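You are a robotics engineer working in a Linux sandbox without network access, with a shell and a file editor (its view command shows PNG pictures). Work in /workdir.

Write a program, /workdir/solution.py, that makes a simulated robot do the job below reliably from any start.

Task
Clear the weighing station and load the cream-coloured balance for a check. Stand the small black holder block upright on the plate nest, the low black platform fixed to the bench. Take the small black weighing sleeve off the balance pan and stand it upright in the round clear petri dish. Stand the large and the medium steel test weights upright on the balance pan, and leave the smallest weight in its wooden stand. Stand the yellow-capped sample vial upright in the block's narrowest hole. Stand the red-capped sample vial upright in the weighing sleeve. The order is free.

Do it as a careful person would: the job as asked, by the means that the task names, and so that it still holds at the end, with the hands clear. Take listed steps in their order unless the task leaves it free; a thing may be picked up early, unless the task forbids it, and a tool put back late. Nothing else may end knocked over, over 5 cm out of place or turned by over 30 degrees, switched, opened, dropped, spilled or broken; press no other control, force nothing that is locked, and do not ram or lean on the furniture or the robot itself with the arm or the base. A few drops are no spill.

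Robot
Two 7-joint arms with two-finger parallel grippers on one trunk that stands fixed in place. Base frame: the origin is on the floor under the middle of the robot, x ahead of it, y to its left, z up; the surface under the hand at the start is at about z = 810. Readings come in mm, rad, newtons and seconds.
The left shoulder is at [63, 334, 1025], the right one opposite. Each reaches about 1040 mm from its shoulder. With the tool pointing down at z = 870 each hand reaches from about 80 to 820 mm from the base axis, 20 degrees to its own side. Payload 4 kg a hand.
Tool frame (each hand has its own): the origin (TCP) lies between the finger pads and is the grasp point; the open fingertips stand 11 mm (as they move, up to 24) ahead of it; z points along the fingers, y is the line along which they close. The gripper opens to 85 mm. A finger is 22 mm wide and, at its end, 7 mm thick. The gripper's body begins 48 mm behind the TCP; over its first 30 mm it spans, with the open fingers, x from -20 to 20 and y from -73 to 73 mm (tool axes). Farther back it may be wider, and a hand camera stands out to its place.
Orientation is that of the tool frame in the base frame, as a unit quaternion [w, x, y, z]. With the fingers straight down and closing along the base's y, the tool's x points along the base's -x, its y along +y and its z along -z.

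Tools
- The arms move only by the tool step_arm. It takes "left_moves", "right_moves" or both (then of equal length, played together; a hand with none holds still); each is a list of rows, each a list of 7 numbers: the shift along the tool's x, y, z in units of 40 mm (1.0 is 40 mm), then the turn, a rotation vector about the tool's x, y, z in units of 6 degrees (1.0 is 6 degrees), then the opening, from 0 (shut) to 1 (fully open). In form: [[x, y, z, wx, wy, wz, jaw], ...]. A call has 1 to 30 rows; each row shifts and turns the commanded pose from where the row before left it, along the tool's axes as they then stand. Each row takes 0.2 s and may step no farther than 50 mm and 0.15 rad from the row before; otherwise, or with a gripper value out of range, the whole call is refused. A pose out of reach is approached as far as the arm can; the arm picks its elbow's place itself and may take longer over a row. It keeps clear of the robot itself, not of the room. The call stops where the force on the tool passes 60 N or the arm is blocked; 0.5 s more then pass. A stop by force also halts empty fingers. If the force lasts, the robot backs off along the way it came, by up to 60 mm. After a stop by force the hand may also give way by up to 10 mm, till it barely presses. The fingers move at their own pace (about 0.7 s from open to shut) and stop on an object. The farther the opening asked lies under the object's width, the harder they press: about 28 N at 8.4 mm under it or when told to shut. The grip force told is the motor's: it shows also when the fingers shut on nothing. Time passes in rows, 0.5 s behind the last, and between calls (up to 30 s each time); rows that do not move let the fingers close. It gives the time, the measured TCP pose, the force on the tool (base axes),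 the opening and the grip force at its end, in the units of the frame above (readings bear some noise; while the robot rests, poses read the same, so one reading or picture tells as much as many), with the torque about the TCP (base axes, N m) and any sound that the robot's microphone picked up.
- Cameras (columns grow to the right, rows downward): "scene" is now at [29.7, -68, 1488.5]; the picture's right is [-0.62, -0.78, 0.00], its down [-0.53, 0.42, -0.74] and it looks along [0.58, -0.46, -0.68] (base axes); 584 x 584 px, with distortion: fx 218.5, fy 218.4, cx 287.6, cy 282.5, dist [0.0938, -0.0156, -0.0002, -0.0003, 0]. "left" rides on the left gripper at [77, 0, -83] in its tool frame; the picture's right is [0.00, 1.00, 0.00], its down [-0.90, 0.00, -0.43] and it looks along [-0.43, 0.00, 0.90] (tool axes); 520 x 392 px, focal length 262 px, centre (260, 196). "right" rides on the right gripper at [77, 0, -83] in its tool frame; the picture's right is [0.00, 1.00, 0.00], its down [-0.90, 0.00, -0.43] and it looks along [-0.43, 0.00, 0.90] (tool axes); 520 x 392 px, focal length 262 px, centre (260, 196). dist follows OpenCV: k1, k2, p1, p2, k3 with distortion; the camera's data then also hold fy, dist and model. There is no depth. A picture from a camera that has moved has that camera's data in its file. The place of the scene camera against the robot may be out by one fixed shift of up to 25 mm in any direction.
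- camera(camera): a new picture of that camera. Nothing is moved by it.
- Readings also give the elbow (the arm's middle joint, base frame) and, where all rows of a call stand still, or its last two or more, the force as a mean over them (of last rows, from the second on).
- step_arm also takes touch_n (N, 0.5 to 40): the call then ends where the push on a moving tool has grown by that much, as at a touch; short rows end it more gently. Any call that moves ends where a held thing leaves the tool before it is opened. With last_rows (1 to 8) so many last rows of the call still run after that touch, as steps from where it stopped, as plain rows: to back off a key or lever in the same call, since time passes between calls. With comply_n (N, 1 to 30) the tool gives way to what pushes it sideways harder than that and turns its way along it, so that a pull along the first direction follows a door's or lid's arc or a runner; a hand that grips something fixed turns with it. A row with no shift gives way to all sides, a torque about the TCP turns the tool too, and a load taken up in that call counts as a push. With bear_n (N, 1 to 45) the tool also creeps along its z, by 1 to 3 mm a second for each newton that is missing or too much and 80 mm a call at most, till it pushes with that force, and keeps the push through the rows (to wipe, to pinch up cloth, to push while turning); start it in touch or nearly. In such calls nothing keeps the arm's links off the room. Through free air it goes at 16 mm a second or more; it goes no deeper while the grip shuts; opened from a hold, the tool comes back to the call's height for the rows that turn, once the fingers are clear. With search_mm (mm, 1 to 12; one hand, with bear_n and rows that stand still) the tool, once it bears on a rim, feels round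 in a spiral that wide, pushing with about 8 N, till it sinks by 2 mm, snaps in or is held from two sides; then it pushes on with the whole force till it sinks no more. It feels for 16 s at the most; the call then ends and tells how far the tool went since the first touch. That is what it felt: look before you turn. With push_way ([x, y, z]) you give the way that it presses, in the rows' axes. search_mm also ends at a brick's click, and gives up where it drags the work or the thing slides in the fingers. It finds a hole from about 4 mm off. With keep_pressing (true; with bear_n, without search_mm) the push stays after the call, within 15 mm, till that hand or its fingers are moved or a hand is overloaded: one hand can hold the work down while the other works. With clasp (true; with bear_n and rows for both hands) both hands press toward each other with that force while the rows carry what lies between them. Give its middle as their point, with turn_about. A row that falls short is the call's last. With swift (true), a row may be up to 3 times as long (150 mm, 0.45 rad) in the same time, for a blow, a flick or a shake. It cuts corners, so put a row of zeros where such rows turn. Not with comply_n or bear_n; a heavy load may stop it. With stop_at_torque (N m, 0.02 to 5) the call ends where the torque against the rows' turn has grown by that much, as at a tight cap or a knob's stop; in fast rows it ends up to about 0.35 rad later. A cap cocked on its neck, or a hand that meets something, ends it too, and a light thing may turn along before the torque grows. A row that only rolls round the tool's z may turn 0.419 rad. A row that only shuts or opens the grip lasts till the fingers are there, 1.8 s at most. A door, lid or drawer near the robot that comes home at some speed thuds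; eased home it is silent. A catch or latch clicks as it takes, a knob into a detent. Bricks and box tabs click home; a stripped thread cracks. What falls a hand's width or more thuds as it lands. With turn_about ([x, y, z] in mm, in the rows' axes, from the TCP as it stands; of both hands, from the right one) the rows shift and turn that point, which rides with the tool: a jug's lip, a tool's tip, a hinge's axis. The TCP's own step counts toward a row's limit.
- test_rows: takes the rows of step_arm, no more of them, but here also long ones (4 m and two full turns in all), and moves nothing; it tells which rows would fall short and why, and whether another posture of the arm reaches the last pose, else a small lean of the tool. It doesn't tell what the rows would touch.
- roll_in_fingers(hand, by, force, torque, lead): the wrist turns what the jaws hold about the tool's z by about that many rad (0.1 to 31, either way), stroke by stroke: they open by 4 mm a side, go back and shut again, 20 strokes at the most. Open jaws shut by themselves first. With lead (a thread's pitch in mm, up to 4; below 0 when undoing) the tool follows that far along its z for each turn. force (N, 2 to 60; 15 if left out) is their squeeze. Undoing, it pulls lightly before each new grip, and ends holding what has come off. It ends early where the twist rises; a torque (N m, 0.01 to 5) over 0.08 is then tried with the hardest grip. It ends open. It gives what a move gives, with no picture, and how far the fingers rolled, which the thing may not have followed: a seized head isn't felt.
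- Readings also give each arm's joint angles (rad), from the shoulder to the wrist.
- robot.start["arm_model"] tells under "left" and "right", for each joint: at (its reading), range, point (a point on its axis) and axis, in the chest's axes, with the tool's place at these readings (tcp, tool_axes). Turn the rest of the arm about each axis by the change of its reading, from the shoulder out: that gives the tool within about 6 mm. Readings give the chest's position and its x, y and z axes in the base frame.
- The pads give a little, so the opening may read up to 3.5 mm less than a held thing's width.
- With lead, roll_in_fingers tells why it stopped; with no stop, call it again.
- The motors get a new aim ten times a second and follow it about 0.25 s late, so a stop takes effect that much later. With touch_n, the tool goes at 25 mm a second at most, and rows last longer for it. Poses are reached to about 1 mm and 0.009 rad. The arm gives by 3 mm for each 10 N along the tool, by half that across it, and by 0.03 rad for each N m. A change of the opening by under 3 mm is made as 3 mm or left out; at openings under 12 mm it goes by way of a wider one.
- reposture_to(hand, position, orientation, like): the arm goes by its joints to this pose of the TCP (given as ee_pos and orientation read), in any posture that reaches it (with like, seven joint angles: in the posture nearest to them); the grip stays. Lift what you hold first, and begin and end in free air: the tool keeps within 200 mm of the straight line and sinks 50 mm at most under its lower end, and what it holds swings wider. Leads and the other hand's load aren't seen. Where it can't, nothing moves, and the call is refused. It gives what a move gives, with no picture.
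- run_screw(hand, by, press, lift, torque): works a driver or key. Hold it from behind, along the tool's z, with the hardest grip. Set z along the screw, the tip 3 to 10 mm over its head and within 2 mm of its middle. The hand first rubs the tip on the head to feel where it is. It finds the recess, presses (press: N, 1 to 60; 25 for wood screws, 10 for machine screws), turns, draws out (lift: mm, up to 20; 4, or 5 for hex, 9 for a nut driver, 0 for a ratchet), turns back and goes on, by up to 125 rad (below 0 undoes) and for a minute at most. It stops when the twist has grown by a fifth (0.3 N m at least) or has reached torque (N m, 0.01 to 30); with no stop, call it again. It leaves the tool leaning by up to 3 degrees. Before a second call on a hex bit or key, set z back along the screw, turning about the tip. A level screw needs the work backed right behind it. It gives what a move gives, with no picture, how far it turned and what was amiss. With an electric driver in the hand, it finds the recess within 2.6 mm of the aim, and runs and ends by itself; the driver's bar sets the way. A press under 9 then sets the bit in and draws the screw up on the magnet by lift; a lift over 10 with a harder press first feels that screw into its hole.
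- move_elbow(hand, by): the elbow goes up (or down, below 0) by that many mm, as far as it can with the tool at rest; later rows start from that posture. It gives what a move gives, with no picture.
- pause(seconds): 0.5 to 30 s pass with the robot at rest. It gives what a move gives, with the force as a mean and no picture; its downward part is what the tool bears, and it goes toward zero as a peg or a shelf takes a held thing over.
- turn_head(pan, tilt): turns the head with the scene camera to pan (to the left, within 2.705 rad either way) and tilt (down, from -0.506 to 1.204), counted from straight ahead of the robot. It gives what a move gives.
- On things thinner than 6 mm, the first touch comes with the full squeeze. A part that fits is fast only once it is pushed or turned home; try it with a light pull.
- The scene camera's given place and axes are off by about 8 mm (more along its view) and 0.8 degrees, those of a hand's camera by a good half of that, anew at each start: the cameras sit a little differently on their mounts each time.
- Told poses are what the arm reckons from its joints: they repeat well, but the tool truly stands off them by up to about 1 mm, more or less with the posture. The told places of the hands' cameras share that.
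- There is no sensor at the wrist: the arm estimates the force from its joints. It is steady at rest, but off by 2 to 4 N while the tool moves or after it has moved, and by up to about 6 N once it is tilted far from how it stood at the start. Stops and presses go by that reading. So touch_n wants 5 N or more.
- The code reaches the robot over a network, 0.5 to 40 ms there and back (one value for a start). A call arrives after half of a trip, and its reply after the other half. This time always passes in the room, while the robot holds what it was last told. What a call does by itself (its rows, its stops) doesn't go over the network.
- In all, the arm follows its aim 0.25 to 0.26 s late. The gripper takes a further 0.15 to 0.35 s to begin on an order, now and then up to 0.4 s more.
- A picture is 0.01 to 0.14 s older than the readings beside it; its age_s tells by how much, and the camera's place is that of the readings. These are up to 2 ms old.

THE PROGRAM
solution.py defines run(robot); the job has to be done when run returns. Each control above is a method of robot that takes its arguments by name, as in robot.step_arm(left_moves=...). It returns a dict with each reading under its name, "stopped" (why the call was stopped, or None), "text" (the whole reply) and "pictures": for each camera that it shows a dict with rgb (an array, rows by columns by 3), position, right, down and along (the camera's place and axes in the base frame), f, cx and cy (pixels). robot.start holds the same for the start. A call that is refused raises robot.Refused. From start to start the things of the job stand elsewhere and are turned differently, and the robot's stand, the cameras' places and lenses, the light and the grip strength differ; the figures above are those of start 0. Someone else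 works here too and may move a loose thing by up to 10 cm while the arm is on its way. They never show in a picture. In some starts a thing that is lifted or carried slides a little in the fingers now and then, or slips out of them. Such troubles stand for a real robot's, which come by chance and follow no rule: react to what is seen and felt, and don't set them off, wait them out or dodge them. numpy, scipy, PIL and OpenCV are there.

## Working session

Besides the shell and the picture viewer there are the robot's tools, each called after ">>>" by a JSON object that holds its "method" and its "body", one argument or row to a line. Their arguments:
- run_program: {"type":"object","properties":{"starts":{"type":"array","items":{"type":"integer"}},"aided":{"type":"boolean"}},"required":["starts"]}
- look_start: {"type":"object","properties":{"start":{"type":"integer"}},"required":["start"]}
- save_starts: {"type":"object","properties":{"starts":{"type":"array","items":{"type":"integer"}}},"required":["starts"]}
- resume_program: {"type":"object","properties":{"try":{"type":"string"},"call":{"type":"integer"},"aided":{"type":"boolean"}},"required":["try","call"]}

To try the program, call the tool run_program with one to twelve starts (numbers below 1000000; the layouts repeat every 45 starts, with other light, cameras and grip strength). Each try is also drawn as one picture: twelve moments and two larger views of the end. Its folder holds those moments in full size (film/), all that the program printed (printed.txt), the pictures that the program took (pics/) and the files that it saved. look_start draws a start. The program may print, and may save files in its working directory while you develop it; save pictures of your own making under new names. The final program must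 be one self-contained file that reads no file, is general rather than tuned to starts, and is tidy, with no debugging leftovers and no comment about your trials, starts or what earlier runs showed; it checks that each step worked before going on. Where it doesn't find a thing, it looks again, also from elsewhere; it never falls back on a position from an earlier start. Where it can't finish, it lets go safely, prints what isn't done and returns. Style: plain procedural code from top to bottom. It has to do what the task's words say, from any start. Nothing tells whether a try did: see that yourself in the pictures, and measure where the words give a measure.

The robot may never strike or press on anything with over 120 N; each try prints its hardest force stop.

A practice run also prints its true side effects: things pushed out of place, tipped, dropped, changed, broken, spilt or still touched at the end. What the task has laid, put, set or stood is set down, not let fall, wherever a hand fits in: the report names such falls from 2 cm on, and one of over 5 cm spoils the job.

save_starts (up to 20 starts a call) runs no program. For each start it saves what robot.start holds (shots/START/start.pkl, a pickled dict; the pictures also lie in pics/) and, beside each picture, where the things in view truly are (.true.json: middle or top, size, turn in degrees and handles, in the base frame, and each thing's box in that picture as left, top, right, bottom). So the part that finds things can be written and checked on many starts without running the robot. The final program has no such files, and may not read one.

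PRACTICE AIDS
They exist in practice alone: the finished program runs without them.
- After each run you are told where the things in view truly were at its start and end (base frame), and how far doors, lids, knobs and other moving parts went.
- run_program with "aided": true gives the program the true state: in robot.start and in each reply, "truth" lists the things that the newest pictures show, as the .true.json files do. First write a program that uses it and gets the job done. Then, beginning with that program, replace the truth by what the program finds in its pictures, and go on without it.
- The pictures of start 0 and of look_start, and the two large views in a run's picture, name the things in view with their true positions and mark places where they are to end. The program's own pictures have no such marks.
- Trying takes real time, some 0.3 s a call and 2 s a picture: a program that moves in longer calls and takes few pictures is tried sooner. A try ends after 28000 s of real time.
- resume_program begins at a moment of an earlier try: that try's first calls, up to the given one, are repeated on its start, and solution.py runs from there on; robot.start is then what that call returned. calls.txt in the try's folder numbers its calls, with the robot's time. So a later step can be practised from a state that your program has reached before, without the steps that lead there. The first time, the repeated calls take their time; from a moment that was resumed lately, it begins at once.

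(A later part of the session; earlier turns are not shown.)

>>> {"method": "run_program", "body": {
  "starts": [1001,2117,3203,4329,5440,6561,7677,8788,9899,12345]
}}

```text
start 1001: the program ran to its end; ended at 609 s after 342 calls; force stops 0; side effects: none; picture: runs/032_start1001/film.png
truly, at the start (base frame, mm): vial holder block middle [617.0, -614.0, 836.0], turned 177.0 degrees; plate nest top [396.0, -716.0, 839.0], turned 0.0 degrees; weighing sleeve top [675.0, -241.0, 871.0], turned 75.0 degrees; hundred gram test weight middle [248.0, -219.0, 829.0], turned -65.0 degrees; weighing pan top [692.0, -253.0, 868.0], turned 0.0 degrees; fifty gram test weight middle [344.0, -480.0, 825.0], turned 104.0 degrees; holder block narrow hole top [629.0, -628.0, 835.0], turned 177.0 degrees; sample vial middle [313.0, -567.0, 833.0], turned -110.0 degrees; vial cap middle [404.0, -253.0, 946.0], turned 52.0 degrees; vial cap middle [384.0, -233.0, 946.0], turned 145.0 degrees; vial cap middle [404.0, -233.0, 946.0], turned -90.0 degrees; vial cap middle [424.0, -253.0, 946.0], turned 152.0 degrees; vial cap middle [384.0, -213.0, 946.0], turned -11.0 degrees; vial cap middle [384.0, -193.0, 946.0], turned -30.0 degrees; glass vial middle [404.0, -253.0, 926.0], turned 52.0 degrees; glass vial middle [384.0, -233.0, 926.0], turned 145.0 degrees
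truly, at the end (base frame, mm): vial holder block middle [396.0, -714.0, 865.0], turned 141.0 degrees; plate nest top [396.0, -716.0, 839.0], turned 0.0 degrees; weighing sleeve top [708.0, -759.0, 817.0], turned 3.0 degrees; petri dish top [707.0, -759.0, 814.0], turned -21.0 degrees; hundred gram test weight middle [674.0, -240.0, 887.0], turned 13.0 degrees; weighing pan top [692.0, -253.0, 867.0], turned 0.0 degrees; fifty gram test weight middle [710.0, -260.0, 882.0], turned 142.0 degrees; sample vial middle [398.0, -733.0, 887.0], turned 94.0 degrees; holder block narrow hole top [397.0, -732.0, 864.0], turned 141.0 degrees; sample vial middle [708.0, -759.0, 840.0], turned -170.0 degrees; emergency stop middle [85.0, -719.0, 899.0], slid to 0.0 (shut 0.0, open 6.0); clamp valve middle [82.0, -795.0, 862.0], turned to 0.0 degrees (shut 0.0, open 90.0); air pump switch middle [22.0, -795.0, 862.0], turned to 0.0 degrees (shut 0.0, open 90.0); glass vial middle [387.0, -599.0, 962.0], turned 30.0 degrees; sample vial middle [190.0, -915.0, 836.0], turned -12.0 degrees; sample vial middle [230.0, -915.0, 836.0], turned 19.0 degrees
truly, parts that move: balance calibrate key slides from 0 (shut) to 2 (open) mm: -0 at the start, -0 to -0 on the way, -0 at the end; front clamp jaw slides from -1 (shut) to 3 (open) mm: -1.1 at the start, -1.1 to -1.1 on the way, -1.1 at the end; rear clamp jaw slides from -1 (shut) to 3 (open) mm: -1.1 at the start, -1.1 to -1.1 on the way, -1.1 at the end; clamp valve turns from 0 (shut) to 90 (open) degrees: 0 at the start, 0 to 0 on the way, 0 at the end; emergency stop slides from 0 (shut) to 6 (open) mm: 0 at the start, 0 to 0 on the way, 0 at the end; air pump switch turns from 0 (shut) to 90 (open) degrees: 0 at the start,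 0 to 0 on the way, 0 at the end; balance tare key slides from 0 (shut) to 2 (open) mm: -0 at the start, -0 to -0 on the way, -0 at the end; balance power key slides from 0 (shut) to 2 (open) mm: -0 at the start, -0 to -0 on the way, -0 at the end
Everything is in its place.

start 2117: the program ran to its end; ended at 583 s after 333 calls; force stops 0; side effects: none; picture: runs/032_start2117/film.png
truly, at the start (base frame, mm): vial holder block middle [807.0, -382.0, 836.0], turned 94.0 degrees; plate nest top [446.0, -716.0, 839.0], turned 0.0 degrees; weighing sleeve top [764.0, -256.0, 871.0], turned -78.0 degrees; petri dish top [724.0, -580.0, 814.0], turned 94.0 degrees; hundred gram test weight middle [396.0, -369.0, 829.0], turned -107.0 degrees; weighing pan top [742.0, -253.0, 868.0], turned 0.0 degrees; fifty gram test weight middle [309.0, -379.0, 825.0], turned 127.0 degrees; holder block narrow hole top [794.0, -395.0, 835.0], turned 94.0 degrees; sample vial middle [477.0, -164.0, 833.0], turned -177.0 degrees; vial cap middle [454.0, -193.0, 946.0], turned 165.0 degrees; vial cap middle [434.0, -193.0, 946.0], turned -30.0 degrees; vial cap middle [474.0, -193.0, 946.0], turned -53.0 degrees; vial cap middle [494.0, -193.0, 946.0], turned -58.0 degrees; glass vial middle [437.0, -599.0, 962.0], turned 30.0 degrees; vial cap middle [514.0, -193.0, 946.0], turned -89.0 degrees; vial cap middle [434.0, -213.0, 946.0], turned -11.0 degrees
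truly, at the end (base frame, mm): vial holder block middle [448.0, -715.0, 865.0], turned 47.0 degrees; plate nest top [446.0, -716.0, 839.0], turned 0.0 degrees; weighing sleeve top [725.0, -582.0, 817.0], turned -172.0 degrees; petri dish top [724.0, -580.0, 814.0], turned 94.0 degrees; hundred gram test weight middle [724.0, -262.0, 887.0], turned -135.0 degrees; weighing pan top [742.0, -253.0, 867.0], turned 0.0 degrees; fifty gram test weight middle [762.0, -241.0, 882.0], turned -162.0 degrees; sample vial middle [430.0, -715.0, 887.0], turned 14.0 degrees; holder block narrow hole top [430.0, -715.0, 864.0], turned 47.0 degrees; sample vial middle [724.0, -581.0, 840.0], turned 150.0 degrees; emergency stop middle [135.0, -719.0, 899.0], slid to 0.0 (shut 0.0, open 6.0); clamp valve middle [132.0, -795.0, 862.0], turned to 0.0 degrees (shut 0.0, open 90.0); air pump switch middle [72.0, -795.0, 862.0], turned to 0.0 degrees (shut 0.0, open 90.0); sample vial middle [240.0, -915.0, 836.0], turned -12.0 degrees; shaker heat dial middle [7.0, -796.0, 862.0], turned to -60.0 degrees (shut -60.0, open 60.0); shaker run key middle [6.0, -717.0, 876.0], slid to -0.0 (shut 0.0, open 2.0)
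truly, parts that move: rear clamp jaw slides from -1 (shut) to 3 (open) mm: -1.1 at the start, -1.1 to -1.1 on the way, -1.1 at the end; front clamp jaw slides from -1 (shut) to 3 (open) mm: -1.1 at the start, -1.1 to -1.1 on the way, -1.1 at the end; emergency stop slides from 0 (shut) to 6 (open) mm: 0 at the start, 0 to 0 on the way, 0 at the end; clamp valve turns from 0 (shut) to 90 (open) degrees: 0 at the start, 0 to 0 on the way, 0 at the end; air pump switch turns from 0 (shut) to 90 (open) degrees: 0 at the start, 0 to 0 on the way, 0 at the end; shaker heat dial turns from -60 (shut) to 60 (open) degrees: -60 at the start, -60 to -60 on the way, -60 at the end; shaker run key slides from 0 (shut) to 2 (open) mm: -0 at the start, -0 to -0 on the way, -0 at the end; balance calibrate key slides from 0 (shut) to 2 (open) mm: -0 at the start, -0 to -0 on the way, -0 at the end
Everything is in its place.

start 3203: the program ran to its end; ended at 489 s after 296 calls; force stops 0; side effects: none; picture: runs/032_start3203/film.png
truly, at the start (base frame, mm): vial holder block middle [809.0, -618.0, 836.0], turned -90.0 degrees; plate nest top [446.0, -766.0, 839.0], turned 0.0 degrees; weighing sleeve top [766.0, -324.0, 871.0], turned -79.0 degrees; petri dish top [580.0, -769.0, 814.0], turned -113.0 degrees; hundred gram test weight middle [349.0, -256.0, 829.0], turned -101.0 degrees; weighing pan top [742.0, -303.0, 868.0], turned 0.0 degrees; fifty gram test weight middle [361.0, -202.0, 825.0], turned 27.0 degrees; holder block narrow hole top [822.0, -605.0, 835.0], turned -90.0 degrees; sample vial middle [482.0, -421.0, 833.0], turned 145.0 degrees; glass vial middle [437.0, -649.0, 962.0], turned 30.0 degrees; rear clamp jaw middle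 [437.0, -627.0, 925.0], slid to -1.1 (shut -1.0, open 3.0); vial cap middle [454.0, -303.0, 946.0], turned 52.0 degrees; front clamp jaw middle [437.0, -670.0, 925.0], slid to -1.1 (shut -1.0, open 3.0); vial cap middle [474.0, -303.0, 946.0], turned 152.0 degrees; vial cap middle [434.0, -283.0, 946.0], turned 145.0 degrees; vial cap middle [494.0, -303.0, 946.0], turned -162.0 degrees
truly, at the end (base frame, mm): vial holder block middle [450.0, -764.0, 865.0], turned -88.0 degrees; plate nest top [446.0, -766.0, 839.0], turned 0.0 degrees; weighing sleeve top [579.0, -769.0, 817.0], turned 170.0 degrees; petri dish top [580.0, -769.0, 814.0], turned -113.0 degrees; hundred gram test weight middle [761.0, -292.0, 887.0], turned -102.0 degrees; weighing pan top [742.0, -303.0, 867.0], turned 0.0 degrees; fifty gram test weight middle [725.0, -291.0, 882.0], turned 78.0 degrees; sample vial middle [464.0, -750.0, 887.0], turned -112.0 degrees; holder block narrow hole top [463.0, -751.0, 864.0], turned -88.0 degrees; sample vial middle [578.0, -769.0, 840.0], turned 167.0 degrees; emergency stop middle [135.0, -769.0, 899.0], slid to 0.0 (shut 0.0, open 6.0); clamp valve middle [132.0, -845.0, 862.0], turned to 0.0 degrees (shut 0.0, open 90.0); air pump switch middle [72.0, -845.0, 862.0], turned to 0.0 degrees (shut 0.0, open 90.0); shaker run key middle [6.0, -767.0, 876.0], slid to -0.0 (shut 0.0, open 2.0); glass vial middle [437.0, -649.0, 962.0], turned 30.0 degrees; shaker heat dial middle [7.0, -846.0, 862.0], turned to -60.0 degrees (shut -60.0, open 60.0)
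truly, parts that move: rear clamp jaw slides from -1 (shut) to 3 (open) mm: -1.1 at the start, -1.1 to -1.1 on the way, -1.1 at the end; front clamp jaw slides from -1 (shut) to 3 (open) mm: -1.1 at the start, -1.1 to -1.1 on the way, -1.1 at the end; emergency stop slides from 0 (shut) to 6 (open) mm: 0 at the start, 0 to 0 on the way, 0 at the end; clamp valve turns from 0 (shut) to 90 (open) degrees: 0 at the start, 0 to 0 on the way, 0 at the end; air pump switch turns from 0 (shut) to 90 (open) degrees: 0 at the start, 0 to 0 on the way, 0 at the end; shaker run key slides from 0 (shut) to 2 (open) mm: -0 at the start, -0 to -0 on the way, -0 at the end; shaker heat dial turns from -60 (shut) to 60 (open) degrees: -60 at the start, -60 to -60 on the way, -60 at the end; balance calibrate key slides from 0 (shut) to 2 (open) mm: -0 at the start, -0 to -0 on the way, -0 at the end
Everything is in its place.

start 4329: the program ran to its end; ended at 554 s after 323 calls; force stops 0; side effects: none; picture: runs/032_start4329/film.png
truly, at the start (base frame, mm): vial holder block middle [634.0, -365.0, 836.0], turned -158.0 degrees; plate nest top [446.0, -716.0, 839.0], turned 0.0 degrees; weighing sleeve top [713.0, -253.0, 871.0], turned -26.0 degrees; petri dish top [505.0, -810.0, 814.0], turned 131.0 degrees; hundred gram test weight middle [336.0, -522.0, 829.0], turned -106.0 degrees; weighing pan top [742.0, -253.0, 868.0], turned 0.0 degrees; fifty gram test weight middle [506.0, -350.0, 825.0], turned -131.0 degrees; sample vial middle [709.0, -644.0, 833.0], turned -15.0 degrees; holder block narrow hole top [651.0, -373.0, 835.0], turned -158.0 degrees; sample vial middle [332.0, -449.0, 833.0], turned 110.0 degrees; glass vial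 middle [437.0, -599.0, 962.0], turned 30.0 degrees; rear clamp jaw middle [437.0, -577.0, 925.0], slid to -1.1 (shut -1.0, open 3.0); front clamp jaw middle [437.0, -620.0, 925.0], slid to -1.1 (shut -1.0, open 3.0); vial cap middle [454.0, -193.0, 946.0], turned 165.0 degrees; vial cap middle [474.0, -193.0, 946.0], turned -53.0 degrees; vial cap middle [434.0, -193.0, 946.0], turned -30.0 degrees
truly, at the end (base frame, mm): vial holder block middle [448.0, -716.0, 865.0], turned 133.0 degrees; plate nest top [446.0, -716.0, 839.0], turned 0.0 degrees; weighing sleeve top [505.0, -812.0, 817.0], turned -111.0 degrees; petri dish top [505.0, -810.0, 814.0], turned 131.0 degrees; hundred gram test weight middle [725.0, -242.0, 887.0], turned -60.0 degrees; weighing pan top [742.0, -253.0, 867.0], turned 0.0 degrees; fifty gram test weight middle [761.0, -260.0, 882.0], turned -123.0 degrees; sample vial middle [447.0, -735.0, 887.0], turned -15.0 degrees; holder block narrow hole top [447.0, -735.0, 864.0], turned 133.0 degrees; sample vial middle [505.0, -811.0, 840.0], turned 166.0 degrees; emergency stop middle [135.0, -719.0, 899.0], slid to 0.0 (shut 0.0, open 6.0); clamp valve middle [132.0, -795.0, 862.0], turned to 0.0 degrees (shut 0.0, open 90.0); air pump switch middle [72.0, -795.0, 862.0], turned to 0.0 degrees (shut 0.0, open 90.0); sample vial middle [240.0, -915.0, 836.0], turned -12.0 degrees; shaker heat dial middle [7.0, -796.0, 862.0], turned to -60.0 degrees (shut -60.0, open 60.0); shaker run key middle [6.0, -717.0, 876.0], slid to -0.0 (shut 0.0, open 2.0)
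truly, parts that move: rear clamp jaw slides from -1 (shut) to 3 (open) mm: -1.1 at the start, -1.1 to -1.1 on the way, -1.1 at the end; front clamp jaw slides from -1 (shut) to 3 (open) mm: -1.1 at the start, -1.1 to -1.1 on the way, -1.1 at the end; emergency stop slides from 0 (shut) to 6 (open) mm: 0 at the start, 0 to 0 on the way, 0 at the end; clamp valve turns from 0 (shut) to 90 (open) degrees: 0 at the start, 0 to 0 on the way, 0 at the end; air pump switch turns from 0 (shut) to 90 (open) degrees: 0 at the start, 0 to 0 on the way, 0 at the end; shaker heat dial turns from -60 (shut) to 60 (open) degrees: -60 at the start, -60 to -60 on the way, -60 at the end; shaker run key slides from 0 (shut) to 2 (open) mm: -0 at the start, -0 to -0 on the way, -0 at the end; balance calibrate key slides from 0 (shut) to 2 (open) mm: -0 at the start, -0 to -0 on the way, -0 at the end
Everything is in its place.

start 5440: the program ran to its end; ended at 578 s after 332 calls; force stops 0; side effects: none; picture: runs/032_start5440/film.png
truly, at the start (base frame, mm): vial holder block middle [742.0, 91.0, 836.0], turned -163.0 degrees; plate nest top [786.0, -226.0, 839.0], turned 45.0 degrees; weighing sleeve top [658.0, 319.0, 871.0], turned 111.0 degrees; petri dish top [921.0, 112.0, 814.0], turned -83.0 degrees; hundred gram test weight middle [489.0, -137.0, 829.0], turned 79.0 degrees; weighing pan top [668.0, 310.0, 868.0], turned 45.0 degrees; fifty gram test weight middle [363.0, 58.0, 825.0], turned -163.0 degrees; sample vial middle [698.0, -253.0, 833.0], turned -141.0 degrees; holder block narrow hole top [758.0, 82.0, 835.0], turned -163.0 degrees; sample vial middle [579.0, -149.0, 833.0], turned -92.0 degrees; vial cap middle [478.0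, 206.0, 946.0], turned -69.0 degrees; vial cap middle [465.0, 192.0, 946.0], turned -44.0 degrees; vial cap middle [493.0, 191.0, 946.0], turned -91.0 degrees; vial cap middle [451.0, 177.0, 946.0], turned -13.0 degrees; glass vial middle [478.0, 206.0, 926.0], turned -69.0 degrees; vial cap middle [507.0, 178.0, 946.0], turned -120.0 degrees
truly, at the end (base frame, mm): vial holder block middle [788.0, -223.0, 865.0], turned -135.0 degrees; plate nest top [786.0, -226.0, 839.0], turned 45.0 degrees; weighing sleeve top [921.0, 112.0, 817.0], turned 57.0 degrees; petri dish top [921.0, 112.0, 814.0], turned -83.0 degrees; hundred gram test weight middle [689.0, 319.0, 887.0], turned 156.0 degrees; weighing pan top [668.0, 310.0, 867.0], turned 45.0 degrees; fifty gram test weight middle [648.0, 307.0, 882.0], turned -173.0 degrees; sample vial middle [807.0, -224.0, 887.0], turned -169.0 degrees; holder block narrow hole top [806.0, -224.0, 864.0], turned -135.0 degrees; sample vial middle [921.0, 112.0, 840.0], turned -93.0 degrees; barrier belt middle [145.0, 784.0, 929.0], its own corners [[-156.0, 1076.0, 905.0], [447.0, 492.0, 905.0], [447.0, 492.0, 955.0], [-156.0, 1076.0, 955.0]], 8% lying open; barrier belt middle [366.0, 1052.0, 929.0], its own corners [[84.0, 1323.0, 905.0], [648.0, 781.0, 905.0], [648.0, 781.0, 955.0], [84.0, 1323.0, 955.0]], 8% lying open; mains switch middle [442.0, -684.0, 862.0], turned to 90.0 degrees (shut 0.0, open 90.0)
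truly, parts that move: balance power key slides from 0 (shut) to 2 (open) mm: -0 at the start, -0 to -0 on the way, -0 at the end; rear clamp jaw slides from -1 (shut) to 3 (open) mm: -1.1 at the start, -1.1 to -1.1 on the way, -1.1 at the end; emergency stop slides from 0 (shut) to 6 (open) mm: 0 at the start, 0 to 0 on the way, 0 at the end; clamp valve turns from 0 (shut) to 90 (open) degrees: 0 at the start, 0 to 0 on the way, 0 at the end; shaker run key slides from 0 (shut) to 2 (open) mm: -0 at the start, -0 to -0 on the way, -0 at the end; air pump switch turns from 0 (shut) to 90 (open) degrees: 0 at the start, 0 to 0 on the way, 0 at the end; mains switch turns from 0 (shut) to 90 (open) degrees: 90 at the start, 90 to 90 on the way, 90 at the end; shaker speed dial turns from -60 (shut) to 60 (open) degrees: -60 at the start, -60 to -60 on the way, -60 at the end
Everything is in its place.

start 6561: the program ran to its end; ended at 498 s after 300 calls; force stops 0; side effects: none; picture: runs/032_start6561/film.png
truly, at the start (base frame, mm): vial holder block middle [615.0, -475.0, 836.0], turned 63.0 degrees; plate nest top [396.0, -716.0, 839.0], turned 0.0 degrees; weighing sleeve top [669.0, -270.0, 871.0], turned 102.0 degrees; petri dish top [604.0, -729.0, 814.0], turned 22.0 degrees; hundred gram test weight middle [291.0, -216.0, 829.0], turned -14.0 degrees; weighing pan top [692.0, -253.0, 868.0], turned 0.0 degrees; fifty gram test weight middle [446.0, -318.0, 825.0], turned 73.0 degrees; sample vial middle [591.0, -950.0, 833.0], turned 48.0 degrees; holder block narrow hole top [597.0, -480.0, 835.0], turned 63.0 degrees; sample vial middle [329.0, -504.0, 833.0], turned -98.0 degrees; glass vial middle [387.0, -599.0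, 962.0], turned 30.0 degrees; rear clamp jaw middle [387.0, -577.0, 925.0], slid to -1.1 (shut -1.0, open 3.0); front clamp jaw middle [387.0, -620.0, 925.0], slid to -1.1 (shut -1.0, open 3.0); vial cap middle [384.0, -193.0, 946.0], turned -30.0 degrees; vial cap middle [404.0, -193.0, 946.0], turned 165.0 degrees; vial cap middle [424.0, -193.0, 946.0], turned -53.0 degrees
truly, at the end (base frame, mm): vial holder block middle [396.0, -715.0, 865.0], turned 53.0 degrees; plate nest top [396.0, -716.0, 839.0], turned 0.0 degrees; weighing sleeve top [604.0, -728.0, 817.0], turned 62.0 degrees; petri dish top [604.0, -729.0, 814.0], turned 22.0 degrees; hundred gram test weight middle [676.0, -241.0, 887.0], turned -11.0 degrees; weighing pan top [692.0, -253.0, 867.0], turned 0.0 degrees; fifty gram test weight middle [710.0, -260.0, 882.0], turned 67.0 degrees; sample vial middle [377.0, -717.0, 887.0], turned 96.0 degrees; holder block narrow hole top [378.0, -717.0, 864.0], turned 53.0 degrees; sample vial middle [604.0, -729.0, 840.0], turned -31.0 degrees; emergency stop middle [85.0, -719.0, 899.0], slid to 0.0 (shut 0.0, open 6.0); clamp valve middle [82.0, -795.0, 862.0], turned to 0.0 degrees (shut 0.0, open 90.0); air pump switch middle [22.0, -795.0, 862.0], turned to 0.0 degrees (shut 0.0, open 90.0); glass vial middle [387.0, -599.0, 962.0], turned 30.0 degrees; sample vial middle [190.0, -915.0, 836.0], turned -12.0 degrees; sample vial middle [230.0, -915.0, 836.0], turned 19.0 degrees
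truly, parts that move: rear clamp jaw slides from -1 (shut) to 3 (open) mm: -1.1 at the start, -1.1 to -1.1 on the way, -1.1 at the end; front clamp jaw slides from -1 (shut) to 3 (open) mm: -1.1 at the start, -1.1 to -1.1 on the way, -1.1 at the end; emergency stop slides from 0 (shut) to 6 (open) mm: 0 at the start, 0 to 0 on the way, 0 at the end; clamp valve turns from 0 (shut) to 90 (open) degrees: 0 at the start, 0 to 0 on the way, 0 at the end; air pump switch turns from 0 (shut) to 90 (open) degrees: 0 at the start, 0 to 0 on the way, 0 at the end; balance power key slides from 0 (shut) to 2 (open) mm: -0 at the start, -0 to -0 on the way, -0 at the end; balance calibrate key slides from 0 (shut) to 2 (open) mm: -0 at the start, -0 to -0 on the way, -0 at the end; balance tare key slides from 0 (shut) to 2 (open) mm: -0 at the start, -0 to -0 on the way, -0 at the end
Everything is in its place.

start 7677: the program ran to its end; ended at 901 s after 495 calls; force stops 0; side effects: none; picture: runs/032_start7677/film.png
truly, at the start (base frame, mm): vial holder block middle [797.0, 204.0, 836.0], turned 85.0 degrees; plate nest top [786.0, -226.0, 839.0], turned 45.0 degrees; weighing sleeve top [644.0, 297.0, 871.0], turned 91.0 degrees; petri dish top [877.0, 13.0, 814.0], turned -153.0 degrees; hundred gram test weight middle [453.0, -25.0, 829.0], turned 104.0 degrees; weighing pan top [668.0, 310.0, 868.0], turned 45.0 degrees; fifty gram test weight middle [399.0, -45.0, 825.0], turned -176.0 degrees; sample vial middle [974.0, 54.0, 833.0], turned -121.0 degrees; holder block narrow hole top [782.0, 193.0, 835.0], turned 85.0 degrees; sample vial middle [588.0, -208.0, 833.0], turned -65.0 degrees; vial cap middle [451.0, 177.0,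 946.0], turned -13.0 degrees; vial cap middle [465.0, 192.0, 946.0], turned -44.0 degrees; vial cap middle [436.0, 163.0, 946.0], turned -8.0 degrees; vial cap middle [478.0, 206.0, 946.0], turned -69.0 degrees; vial cap middle [422.0, 149.0, 946.0], turned -150.0 degrees; vial cap middle [408.0, 135.0, 946.0], turned 15.0 degrees
truly, at the end (base frame, mm): vial holder block middle [785.0, -223.0, 865.0], turned -132.0 degrees; plate nest top [786.0, -226.0, 839.0], turned 45.0 degrees; weighing sleeve top [875.0, 12.0, 817.0], turned 83.0 degrees; petri dish top [877.0, 13.0, 814.0], turned -153.0 degrees; hundred gram test weight middle [687.0, 316.0, 887.0], turned 174.0 degrees; weighing pan top [668.0, 310.0, 867.0], turned 45.0 degrees; fifty gram test weight middle [648.0, 305.0, 882.0], turned -91.0 degrees; sample vial middle [803.0, -222.0, 887.0], turned -148.0 degrees; holder block narrow hole top [803.0, -222.0, 864.0], turned -132.0 degrees; sample vial middle [875.0, 12.0, 840.0], turned -100.0 degrees; barrier belt middle [145.0, 784.0, 929.0], its own corners [[-156.0, 1076.0, 905.0], [447.0, 492.0, 905.0], [447.0, 492.0, 955.0], [-156.0, 1076.0, 955.0]], 8% lying open; barrier belt middle [366.0, 1052.0, 929.0], its own corners [[84.0, 1323.0, 905.0], [648.0, 781.0, 905.0], [648.0, 781.0, 955.0], [84.0, 1323.0, 955.0]], 8% lying open; mains switch middle [442.0, -684.0, 862.0], turned to 90.0 degrees (shut 0.0, open 90.0)
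truly, parts that move: rear clamp jaw slides from -1 (shut) to 3 (open) mm: -1.1 at the start, -1.1 to -0.8 on the way, -1.1 at the end; emergency stop slides from 0 (shut) to 6 (open) mm: 0 at the start, 0 to 0 on the way, 0 at the end; clamp valve turns from 0 (shut) to 90 (open) degrees: 0 at the start, 0 to 0 on the way, 0 at the end; shaker run key slides from 0 (shut) to 2 (open) mm: -0 at the start, -0 to -0 on the way, -0 at the end; air pump switch turns from 0 (shut) to 90 (open) degrees: 0 at the start, 0 to 0 on the way, 0 at the end; mains switch turns from 0 (shut) to 90 (open) degrees: 90 at the start, 90 to 90 on the way, 90 at the end; shaker speed dial turns from -60 (shut) to 60 (open) degrees: -60 at the start, -60 to -60 on the way, -60 at the end; shaker heat dial turns from -60 (shut) to 60 (open) degrees: -60 at the start, -60 to -60 on the way, -60 at the end
Everything is in its place.

start 8788: the program ran to its end; ended at 1929 s after 1135 calls; force stops 0; side effects: none; picture: runs/032_start8788/film.png
truly, at the start (base frame, mm): vial holder block middle [602.0, -668.0, 836.0], turned 57.0 degrees; plate nest top [396.0, -766.0, 839.0], turned 0.0 degrees; weighing sleeve top [709.0, -302.0, 871.0], turned -147.0 degrees; petri dish top [685.0, -802.0, 814.0], turned -70.0 degrees; hundred gram test weight middle [281.0, -656.0, 829.0], turned 101.0 degrees; weighing pan top [692.0, -303.0, 868.0], turned 0.0 degrees; fifty gram test weight middle [310.0, -229.0, 825.0], turned -134.0 degrees; holder block narrow hole top [584.0, -671.0, 835.0], turned 57.0 degrees; sample vial middle [455.0, -357.0, 833.0], turned -2.0 degrees; vial cap middle [464.0, -243.0, 946.0], turned -89.0 degrees; vial cap middle [444.0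, -243.0, 946.0], turned -58.0 degrees; vial cap middle [484.0, -243.0, 946.0], turned -114.0 degrees; vial cap middle [424.0, -243.0, 946.0], turned -53.0 degrees; vial cap middle [404.0, -243.0, 946.0], turned 165.0 degrees; vial cap middle [384.0, -243.0, 946.0], turned -30.0 degrees; glass vial middle [464.0, -243.0, 926.0], turned -89.0 degrees
truly, at the end (base frame, mm): vial holder block middle [398.0, -766.0, 865.0], turned 39.0 degrees; plate nest top [396.0, -766.0, 839.0], turned 0.0 degrees; weighing sleeve top [688.0, -803.0, 817.0], turned 122.0 degrees; petri dish top [685.0, -802.0, 814.0], turned -70.0 degrees; hundred gram test weight middle [711.0, -294.0, 887.0], turned 50.0 degrees; weighing pan top [692.0, -303.0, 867.0], turned 0.0 degrees; fifty gram test weight middle [311.0, -228.0, 825.0], turned -135.0 degrees; sample vial middle [380.0, -763.0, 887.0], turned 105.0 degrees; holder block narrow hole top [380.0, -763.0, 864.0], turned 39.0 degrees; sample vial middle [688.0, -803.0, 840.0], turned -91.0 degrees; emergency stop middle [85.0, -769.0, 899.0], slid to 0.0 (shut 0.0, open 6.0); glass vial middle [387.0, -649.0, 962.0], turned 30.0 degrees; clamp valve middle [82.0, -845.0, 862.0], turned to 0.0 degrees (shut 0.0, open 90.0); front clamp jaw middle [387.0, -670.0, 925.0], slid to -1.1 (shut -1.0, open 3.0); air pump switch middle [22.0, -845.0, 862.0], turned to 0.0 degrees (shut 0.0, open 90.0); rear clamp jaw middle [387.0, -627.0, 925.0], slid to -1.1 (shut -1.0, open 3.0)
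truly, parts that move: rear clamp jaw slides from -1 (shut) to 3 (open) mm: -1.1 at the start, -1.1 to -1.1 on the way, -1.1 at the end; front clamp jaw slides from -1 (shut) to 3 (open) mm: -1.1 at the start, -1.1 to -1.1 on the way, -1.1 at the end; emergency stop slides from 0 (shut) to 6 (open) mm: 0 at the start, 0 to 0 on the way, 0 at the end; clamp valve turns from 0 (shut) to 90 (open) degrees: 0 at the start, 0 to 0 on the way, 0 at the end; air pump switch turns from 0 (shut) to 90 (open) degrees: 0 at the start, 0 to 0 on the way, 0 at the end; balance calibrate key slides from 0 (shut) to 2 (open) mm: -0 at the start, -0 to -0 on the way, -0 at the end; balance tare key slides from 0 (shut) to 2 (open) mm: -0 at the start, -0 to -0 on the way, -0 at the end; balance power key slides from 0 (shut) to 2 (open) mm: -0 at the start, -0 to -0 on the way, -0 at the end
Not done: medium weight is not in its place.

start 9899: the program ran to its end; ended at 601 s after 346 calls; force stops 0; side effects: none; picture: runs/032_start9899/film.png
truly, at the start (base frame, mm): vial holder block middle [534.0, 105.0, 836.0], turned 38.0 degrees; plate nest top [786.0, -226.0, 839.0], turned 45.0 degrees; weighing sleeve top [671.0, 296.0, 871.0], turned -176.0 degrees; petri dish top [964.0, 161.0, 814.0], turned -139.0 degrees; hundred gram test weight middle [657.0, -202.0, 829.0], turned -160.0 degrees; weighing pan top [668.0, 310.0, 868.0], turned 45.0 degrees; fifty gram test weight middle [592.0, -124.0, 825.0], turned 94.0 degrees; sample vial middle [820.0, -324.0, 833.0], turned 117.0 degrees; holder block narrow hole top [516.0, 108.0, 835.0], turned 38.0 degrees; sample vial middle [455.0, -84.0, 833.0], turned -52.0 degrees; vial cap middle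 [436.0, 163.0, 946.0], turned -8.0 degrees; vial cap middle [451.0, 177.0, 946.0], turned -13.0 degrees; vial cap middle [422.0, 149.0, 946.0], turned -150.0 degrees; vial cap middle [465.0, 192.0, 946.0], turned -44.0 degrees; vial cap middle [408.0, 135.0, 946.0], turned 15.0 degrees; vial cap middle [422.0, 121.0, 946.0], turned 34.0 degrees
truly, at the end (base frame, mm): vial holder block middle [796.0, -228.0, 865.0], turned -48.0 degrees; plate nest top [786.0, -226.0, 839.0], turned 45.0 degrees; weighing sleeve top [963.0, 160.0, 817.0], turned 139.0 degrees; petri dish top [964.0, 160.0, 814.0], turned -139.0 degrees; hundred gram test weight middle [689.0, 318.0, 887.0], turned -109.0 degrees; weighing pan top [668.0, 310.0, 867.0], turned 45.0 degrees; fifty gram test weight middle [649.0, 306.0, 882.0], turned 133.0 degrees; sample vial middle [799.0, -210.0, 887.0], turned 117.0 degrees; holder block narrow hole top [798.0, -210.0, 864.0], turned -48.0 degrees; sample vial middle [962.0, 160.0, 840.0], turned 51.0 degrees; barrier belt middle [145.0, 784.0, 929.0], its own corners [[-156.0, 1075.0, 905.0], [447.0, 492.0, 905.0], [447.0, 492.0, 955.0], [-156.0, 1075.0, 955.0]], 8% lying open; barrier belt middle [366.0, 1052.0, 929.0], its own corners [[84.0, 1323.0, 905.0], [648.0, 781.0, 905.0], [648.0, 781.0, 955.0], [84.0, 1323.0, 955.0]], 8% lying open; mains switch middle [442.0, -684.0, 862.0], turned to 90.0 degrees (shut 0.0, open 90.0)
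truly, parts that move: balance power key slides from 0 (shut) to 2 (open) mm: -0 at the start, -0 to -0 on the way, -0 at the end; emergency stop slides from 0 (shut) to 6 (open) mm: 0 at the start, 0 to 0 on the way, 0 at the end; clamp valve turns from 0 (shut) to 90 (open) degrees: 0 at the start, 0 to 0 on the way, 0 at the end; shaker run key slides from 0 (shut) to 2 (open) mm: -0 at the start, -0 to -0 on the way, -0 at the end; air pump switch turns from 0 (shut) to 90 (open) degrees: 0 at the start, 0 to 0 on the way, 0 at the end; mains switch turns from 0 (shut) to 90 (open) degrees: 90 at the start, 90 to 90 on the way, 90 at the end; shaker speed dial turns from -60 (shut) to 60 (open) degrees: -60 at the start, -60 to -60 on the way, -60 at the end; shaker heat dial turns from -60 (shut) to 60 (open) degrees: -60 at the start, -60 to -60 on the way, -60 at the end
Everything is in its place.

start 12345: the program ran to its end; ended at 719 s after 402 calls; force stops 0; side effects: none; picture: runs/032_start12345/film.png
truly, at the start (base frame, mm): vial holder block middle [893.0, 281.0, 836.0], turned 30.0 degrees; plate nest top [822.0, -190.0, 839.0], turned 45.0 degrees; weighing sleeve top [675.0, 342.0, 871.0], turned -25.0 degrees; petri dish top [949.0, 14.0, 814.0], turned 91.0 degrees; hundred gram test weight middle [606.0, 49.0, 829.0], turned -80.0 degrees; weighing pan top [704.0, 346.0, 868.0], turned 45.0 degrees; fifty gram test weight middle [397.0, 109.0, 825.0], turned -59.0 degrees; sample vial middle [759.0, -246.0, 833.0], turned 103.0 degrees; holder block narrow hole top [876.0, 286.0, 835.0], turned 30.0 degrees; sample vial middle [535.0, 97.0, 833.0], turned 177.0 degrees; vial cap middle [443.0, 170.0,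 946.0], turned 15.0 degrees; vial cap middle [457.0, 184.0, 946.0], turned -150.0 degrees; vial cap middle [471.0, 198.0, 946.0], turned -8.0 degrees; vial cap middle [458.0, 156.0, 946.0], turned 34.0 degrees; vial cap middle [486.0, 213.0, 946.0], turned -13.0 degrees; vial cap middle [500.0, 227.0, 946.0], turned -44.0 degrees
truly, at the end (base frame, mm): vial holder block middle [823.0, -190.0, 865.0], turned 50.0 degrees; plate nest top [822.0, -190.0, 839.0], turned 45.0 degrees; weighing sleeve top [948.0, 11.0, 817.0], turned -31.0 degrees; petri dish top [949.0, 14.0, 814.0], turned 91.0 degrees; hundred gram test weight middle [723.0, 353.0, 887.0], turned -101.0 degrees; weighing pan top [704.0, 346.0, 867.0], turned 45.0 degrees; fifty gram test weight middle [683.0, 342.0, 882.0], turned -84.0 degrees; sample vial middle [804.0, -191.0, 887.0], turned 76.0 degrees; holder block narrow hole top [805.0, -191.0, 864.0], turned 50.0 degrees; barrier belt middle [181.0, 819.0, 929.0], its own corners [[-121.0, 1111.0, 905.0], [482.0, 527.0, 905.0], [482.0, 527.0, 955.0], [-121.0, 1111.0, 955.0]], 8% lying open; barrier belt middle [402.0, 1087.0, 929.0], its own corners [[120.0, 1358.0, 905.0], [683.0, 816.0, 905.0], [683.0, 816.0, 955.0], [120.0, 1358.0, 955.0]], 8% lying open
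truly, parts that move: emergency stop slides from 0 (shut) to 6 (open) mm: 0 at the start, 0 to 0 on the way, 0 at the end; shaker run key slides from 0 (shut) to 2 (open) mm: -0 at the start, -0 to -0 on the way, -0 at the end; clamp valve turns from 0 (shut) to 90 (open) degrees: 0 at the start, 0 to 0 on the way, 0 at the end; air pump switch turns from 0 (shut) to 90 (open) degrees: 0 at the start, 0 to 0 on the way, 0 at the end; shaker heat dial turns from -60 (shut) to 60 (open) degrees: -60 at the start, -60 to -60 on the way, -60 at the end; mains switch turns from 0 (shut) to 90 (open) degrees: 90 at the start, 90 to 90 on the way, 90 at the end; shaker speed dial turns from -60 (shut) to 60 (open) degrees: -60 at the start, -60 to -60 on the way, -60 at the end; rear clamp jaw slides from -1 (shut) to 3 (open) mm: -1.1 at the start, -1.1 to -1.1 on the way, -1.1 at the end
Everything is in its place.
```

```bash
cd /workdir; ls runs/032_start8788; ls runs/032_start8788/pics | wc -l; head -5 runs/032_start8788/calls.txt; sed -n 280,420p runs/032_start8788/calls.txt | cut -c1-200; cat dev/show.py
```

```text
calls.txt
film
film.png
pics
printed.txt
solution.py
538
1 4.8 s step_arm
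2 5.8 s pause
3 5.8 s camera
4 8.0 s step_arm
5 10.9 s step_arm
280 537.8 s step_arm
281 541.1 s step_arm
282 542.1 s pause
283 542.1 s camera
284 545.6 s step_arm
285 546.6 s pause
286 546.7 s camera
287 547.7 s step_arm
288 550.5 s step_arm
289 552.4 s step_arm
290 553.5 s step_arm
291 554.8 s step_arm
292 556.7 s step_arm
293 557.4 s step_arm
294 558.5 s step_arm
295 559.7 s step_arm
296 560.8 s step_arm
297 561.9 s step_arm
298 567.4 s step_arm
299 568.7 s step_arm
300 569.5 s step_arm
301 571.1 s step_arm
302 572.5 s step_arm
303 574.2 s step_arm
304 575.5 s step_arm
305 576.6 s pause
306 576.6 s camera
307 578.6 s step_arm
308 579.4 s step_arm
309 584.1 s step_arm
310 585.1 s pause
311 585.1 s camera
312 589.2 s step_arm
313 590.3 s pause
314 590.3 s camera
315 591.3 s step_arm
316 593.4 s step_arm
317 595.2 s step_arm
318 596.3 s step_arm
319 597.1 s step_arm
320 600.7 s step_arm
321 601.8 s step_arm
322 602.8 s pause
323 602.8 s camera
324 604.4 s step_arm
325 606.1 s step_arm
326 606.8 s step_arm
327 607.9 s step_arm
328 609.1 s step_arm
329 610.2 s step_arm
330 611.3 s step_arm
331 616.4 s step_arm
332 617.8 s step_arm
333 618.5 s step_arm
334 620.4 s step_arm
335 621.8 s step_arm
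336 623.5 s step_arm
337 624.6 s step_arm
338 625.6 s pause
339 625.7 s camera
340 627.7 s step_arm
341 628.7 s step_arm
342 631.6 s step_arm
343 634.1 s move_elbow
344 634.8 s step_arm
345 635.8 s pause
346 635.9 s camera
347 639.2 s step_arm
348 640.3 s pause
349 640.3 s camera
350 641.3 s step_arm
351 643.5 s step_arm
352 645.2 s step_arm
353 646.3 s step_arm
354 647.3 s step_arm
355 650.3 s step_arm
356 651.3 s pause
357 651.3 s camera
358 652.4 s step_arm
359 653.6 s step_arm
360 654.7 s step_arm
361 655.8 s step_arm
362 657.2 s step_arm
363 662.7 s step_arm
364 664.8 s step_arm
365 667.8 s step_arm
366 671.7 s step_arm
367 673.1 s step_arm
368 673.8 s step_arm
369 675.5 s step_arm
370 676.9 s step_arm
371 678.6 s step_arm
372 679.7 s step_arm
373 680.8 s pause
374 680.8 s camera
375 682.2 s step_arm
376 684.5 s step_arm
377 687.8 s step_arm
378 690.3 s move_elbow
379 691.3 s pause
380 691.4 s camera
381 694.8 s step_arm
382 695.8 s pause
383 695.8 s camera
384 696.8 s step_arm
385 699.1 s step_arm
386 700.9 s step_arm
387 702.0 s step_arm
388 703.0 s step_arm
389 706.3 s step_arm
390 707.0 s step_arm
391 708.1 s pause
392 708.1 s camera
393 709.7 s step_arm
394 710.6 s step_arm
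395 711.5 s step_arm
396 712.6 s step_arm
397 713.8 s step_arm
398 714.9 s step_arm
399 716.0 s step_arm
400 717.4 s step_arm
401 722.9 s step_arm
402 725.0 s step_arm
403 728.0 s step_arm
404 731.0 s step_arm
405 732.3 s step_arm
406 733.0 s step_arm
407 734.8 s step_arm
408 736.1 s step_arm
409 737.9 s step_arm
410 739.2 s step_arm
411 740.2 s pause
412 740.3 s camera
413 742.1 s step_arm
414 742.9 s step_arm
415 746.2 s step_arm
416 747.2 s pause
417 747.3 s camera
418 751.6 s step_arm
419 753.7 s step_arm
420 754.7 s pause
import sys; sys.path.insert(0,'/workdir/dev')
from data import *; from mont import mont
d=sys.argv[1]; idx=eval(sys.argv[2]); cols=int(sys.argv[3]); sc=float(sys.argv[4]) if len(sys.argv)>4 else 1
files=sorted((f for f in glob.glob(d+'/pics/*.png') if not os.path.basename(f).startswith('000_')),key=lambda f:int(os.path.basename(f).split('_')[0]))
mont([(255*(cv2.imread(files[i])[:,:,::-1]/255.)**.8).astype(np.uint8) for i in idx],cols,'/tmp/m.png',sc,list(idx))
```

View /workdir/runs/032_start8788/film.png

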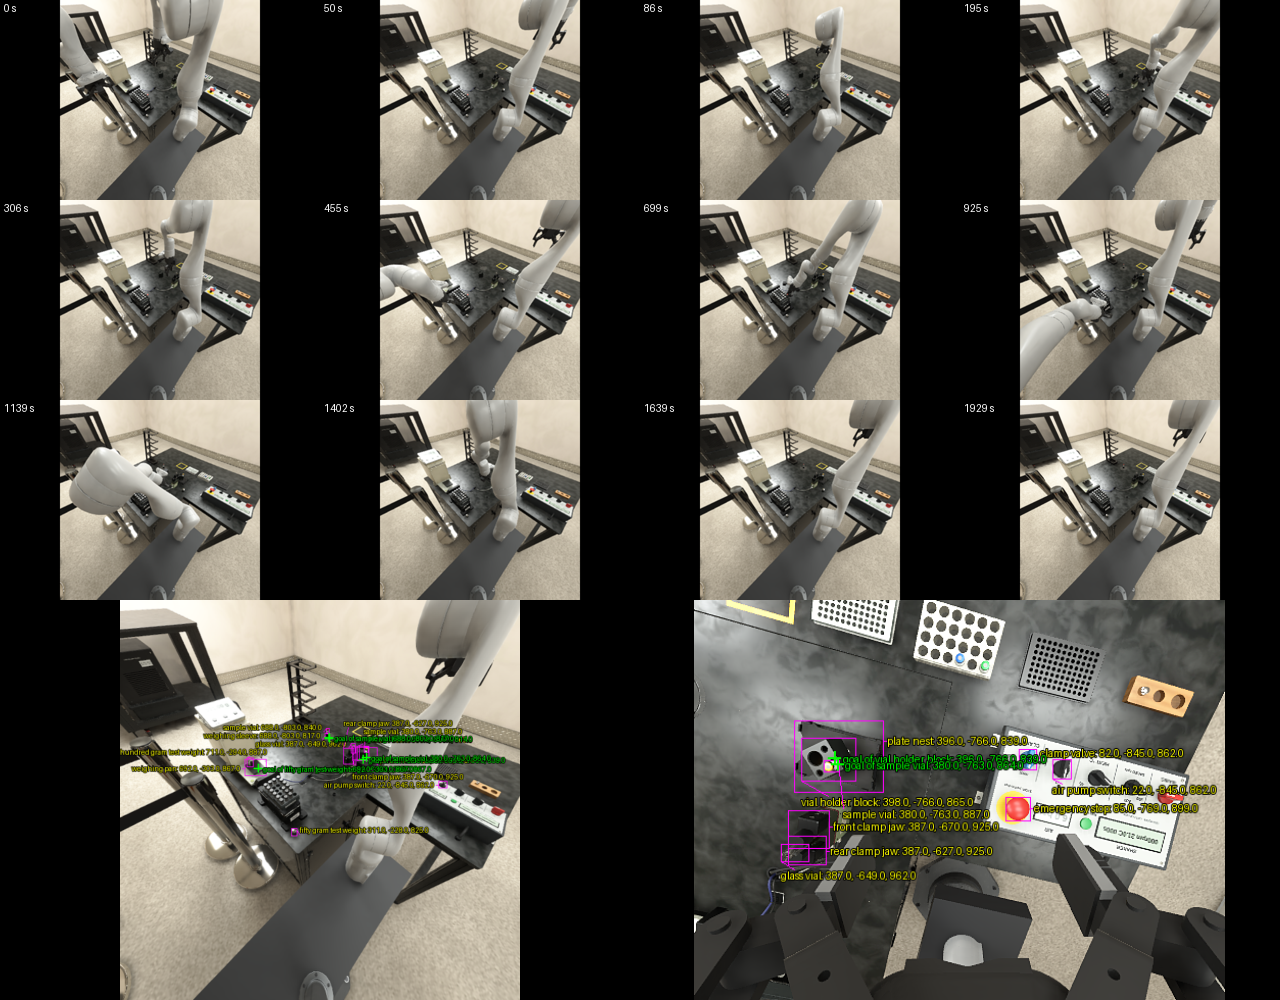

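```bash
cd /workdir; ls runs/032_start8788/pics | grep png | sed -n 50,120p | tr '\n' ' '; python3 dev/show.py runs/032_start8788 "list(range(62,82))" 5 0.6
```

```text
1109_right.png 110_right.png 1112_right.png 1115_right.png 1118_right.png 1121_right.png 1124_right.png 1127_right.png 1130_right.png 1133_right.png 1138_right.png 113_right.png 1143_right.png 1147_right.png 1150_right.png 1171_right.png 1176_right.png 1179_right.png 117_right.png 1182_right.png 1186_right.png 1191_right.png 1194_right.png 120_right.png 131_left.png 134_left.png 138_left.png 149_right.png 154_right.png 157_right.png 160_right.png 165_right.png 168_right.png 174_right.png 179_right.png 185_right.png 195_left.png 198_left.png 201_left.png 210_right.png 213_right.png 216_right.png 219_right.png 223_right.png 226_right.png 229_right.png 232_right.png 235_right.png 239_right.png 242_right.png 248_right.png 252_right.png 261_left.png 264_left.png 269_left.png 273_left.png 276_left.png 280_left.png 283_left.png 288_left.png 291_left.png 301_right.png 305_right.png 309_right.png 312_right.png 318_right.png 322_right.png 325_right.png 346_right.png 351_right.png 354_right.png 
```

View /tmp/m.png

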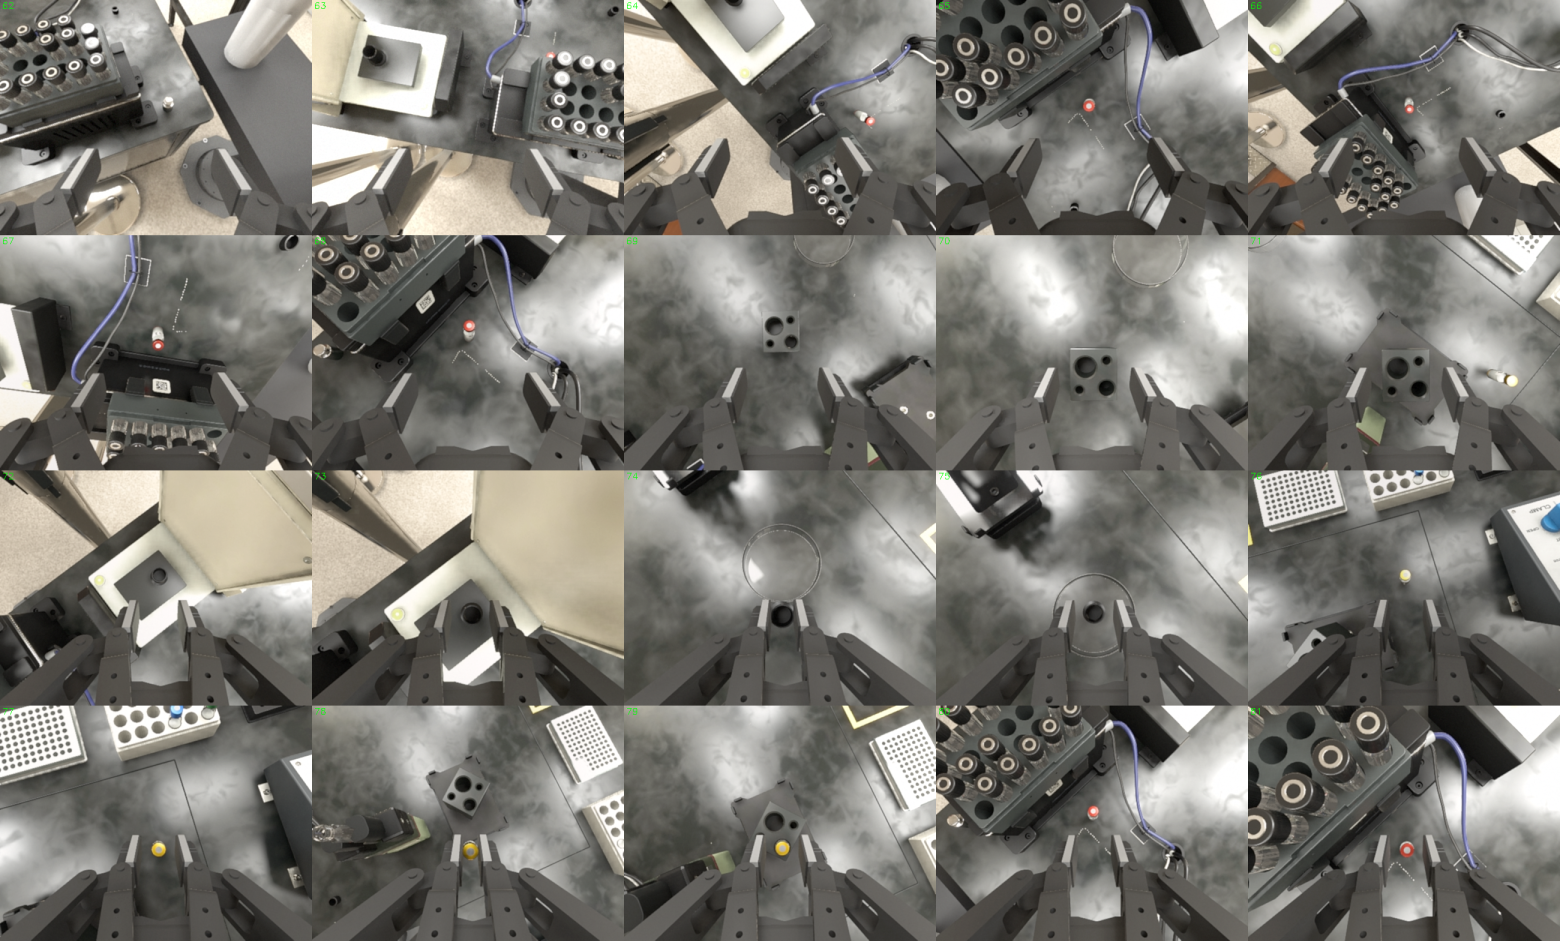

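```bash
cd /workdir; python3 dev/show.py runs/032_start8788 "list(range(84,109))" 5 0.6
```

```text
(no output)
```

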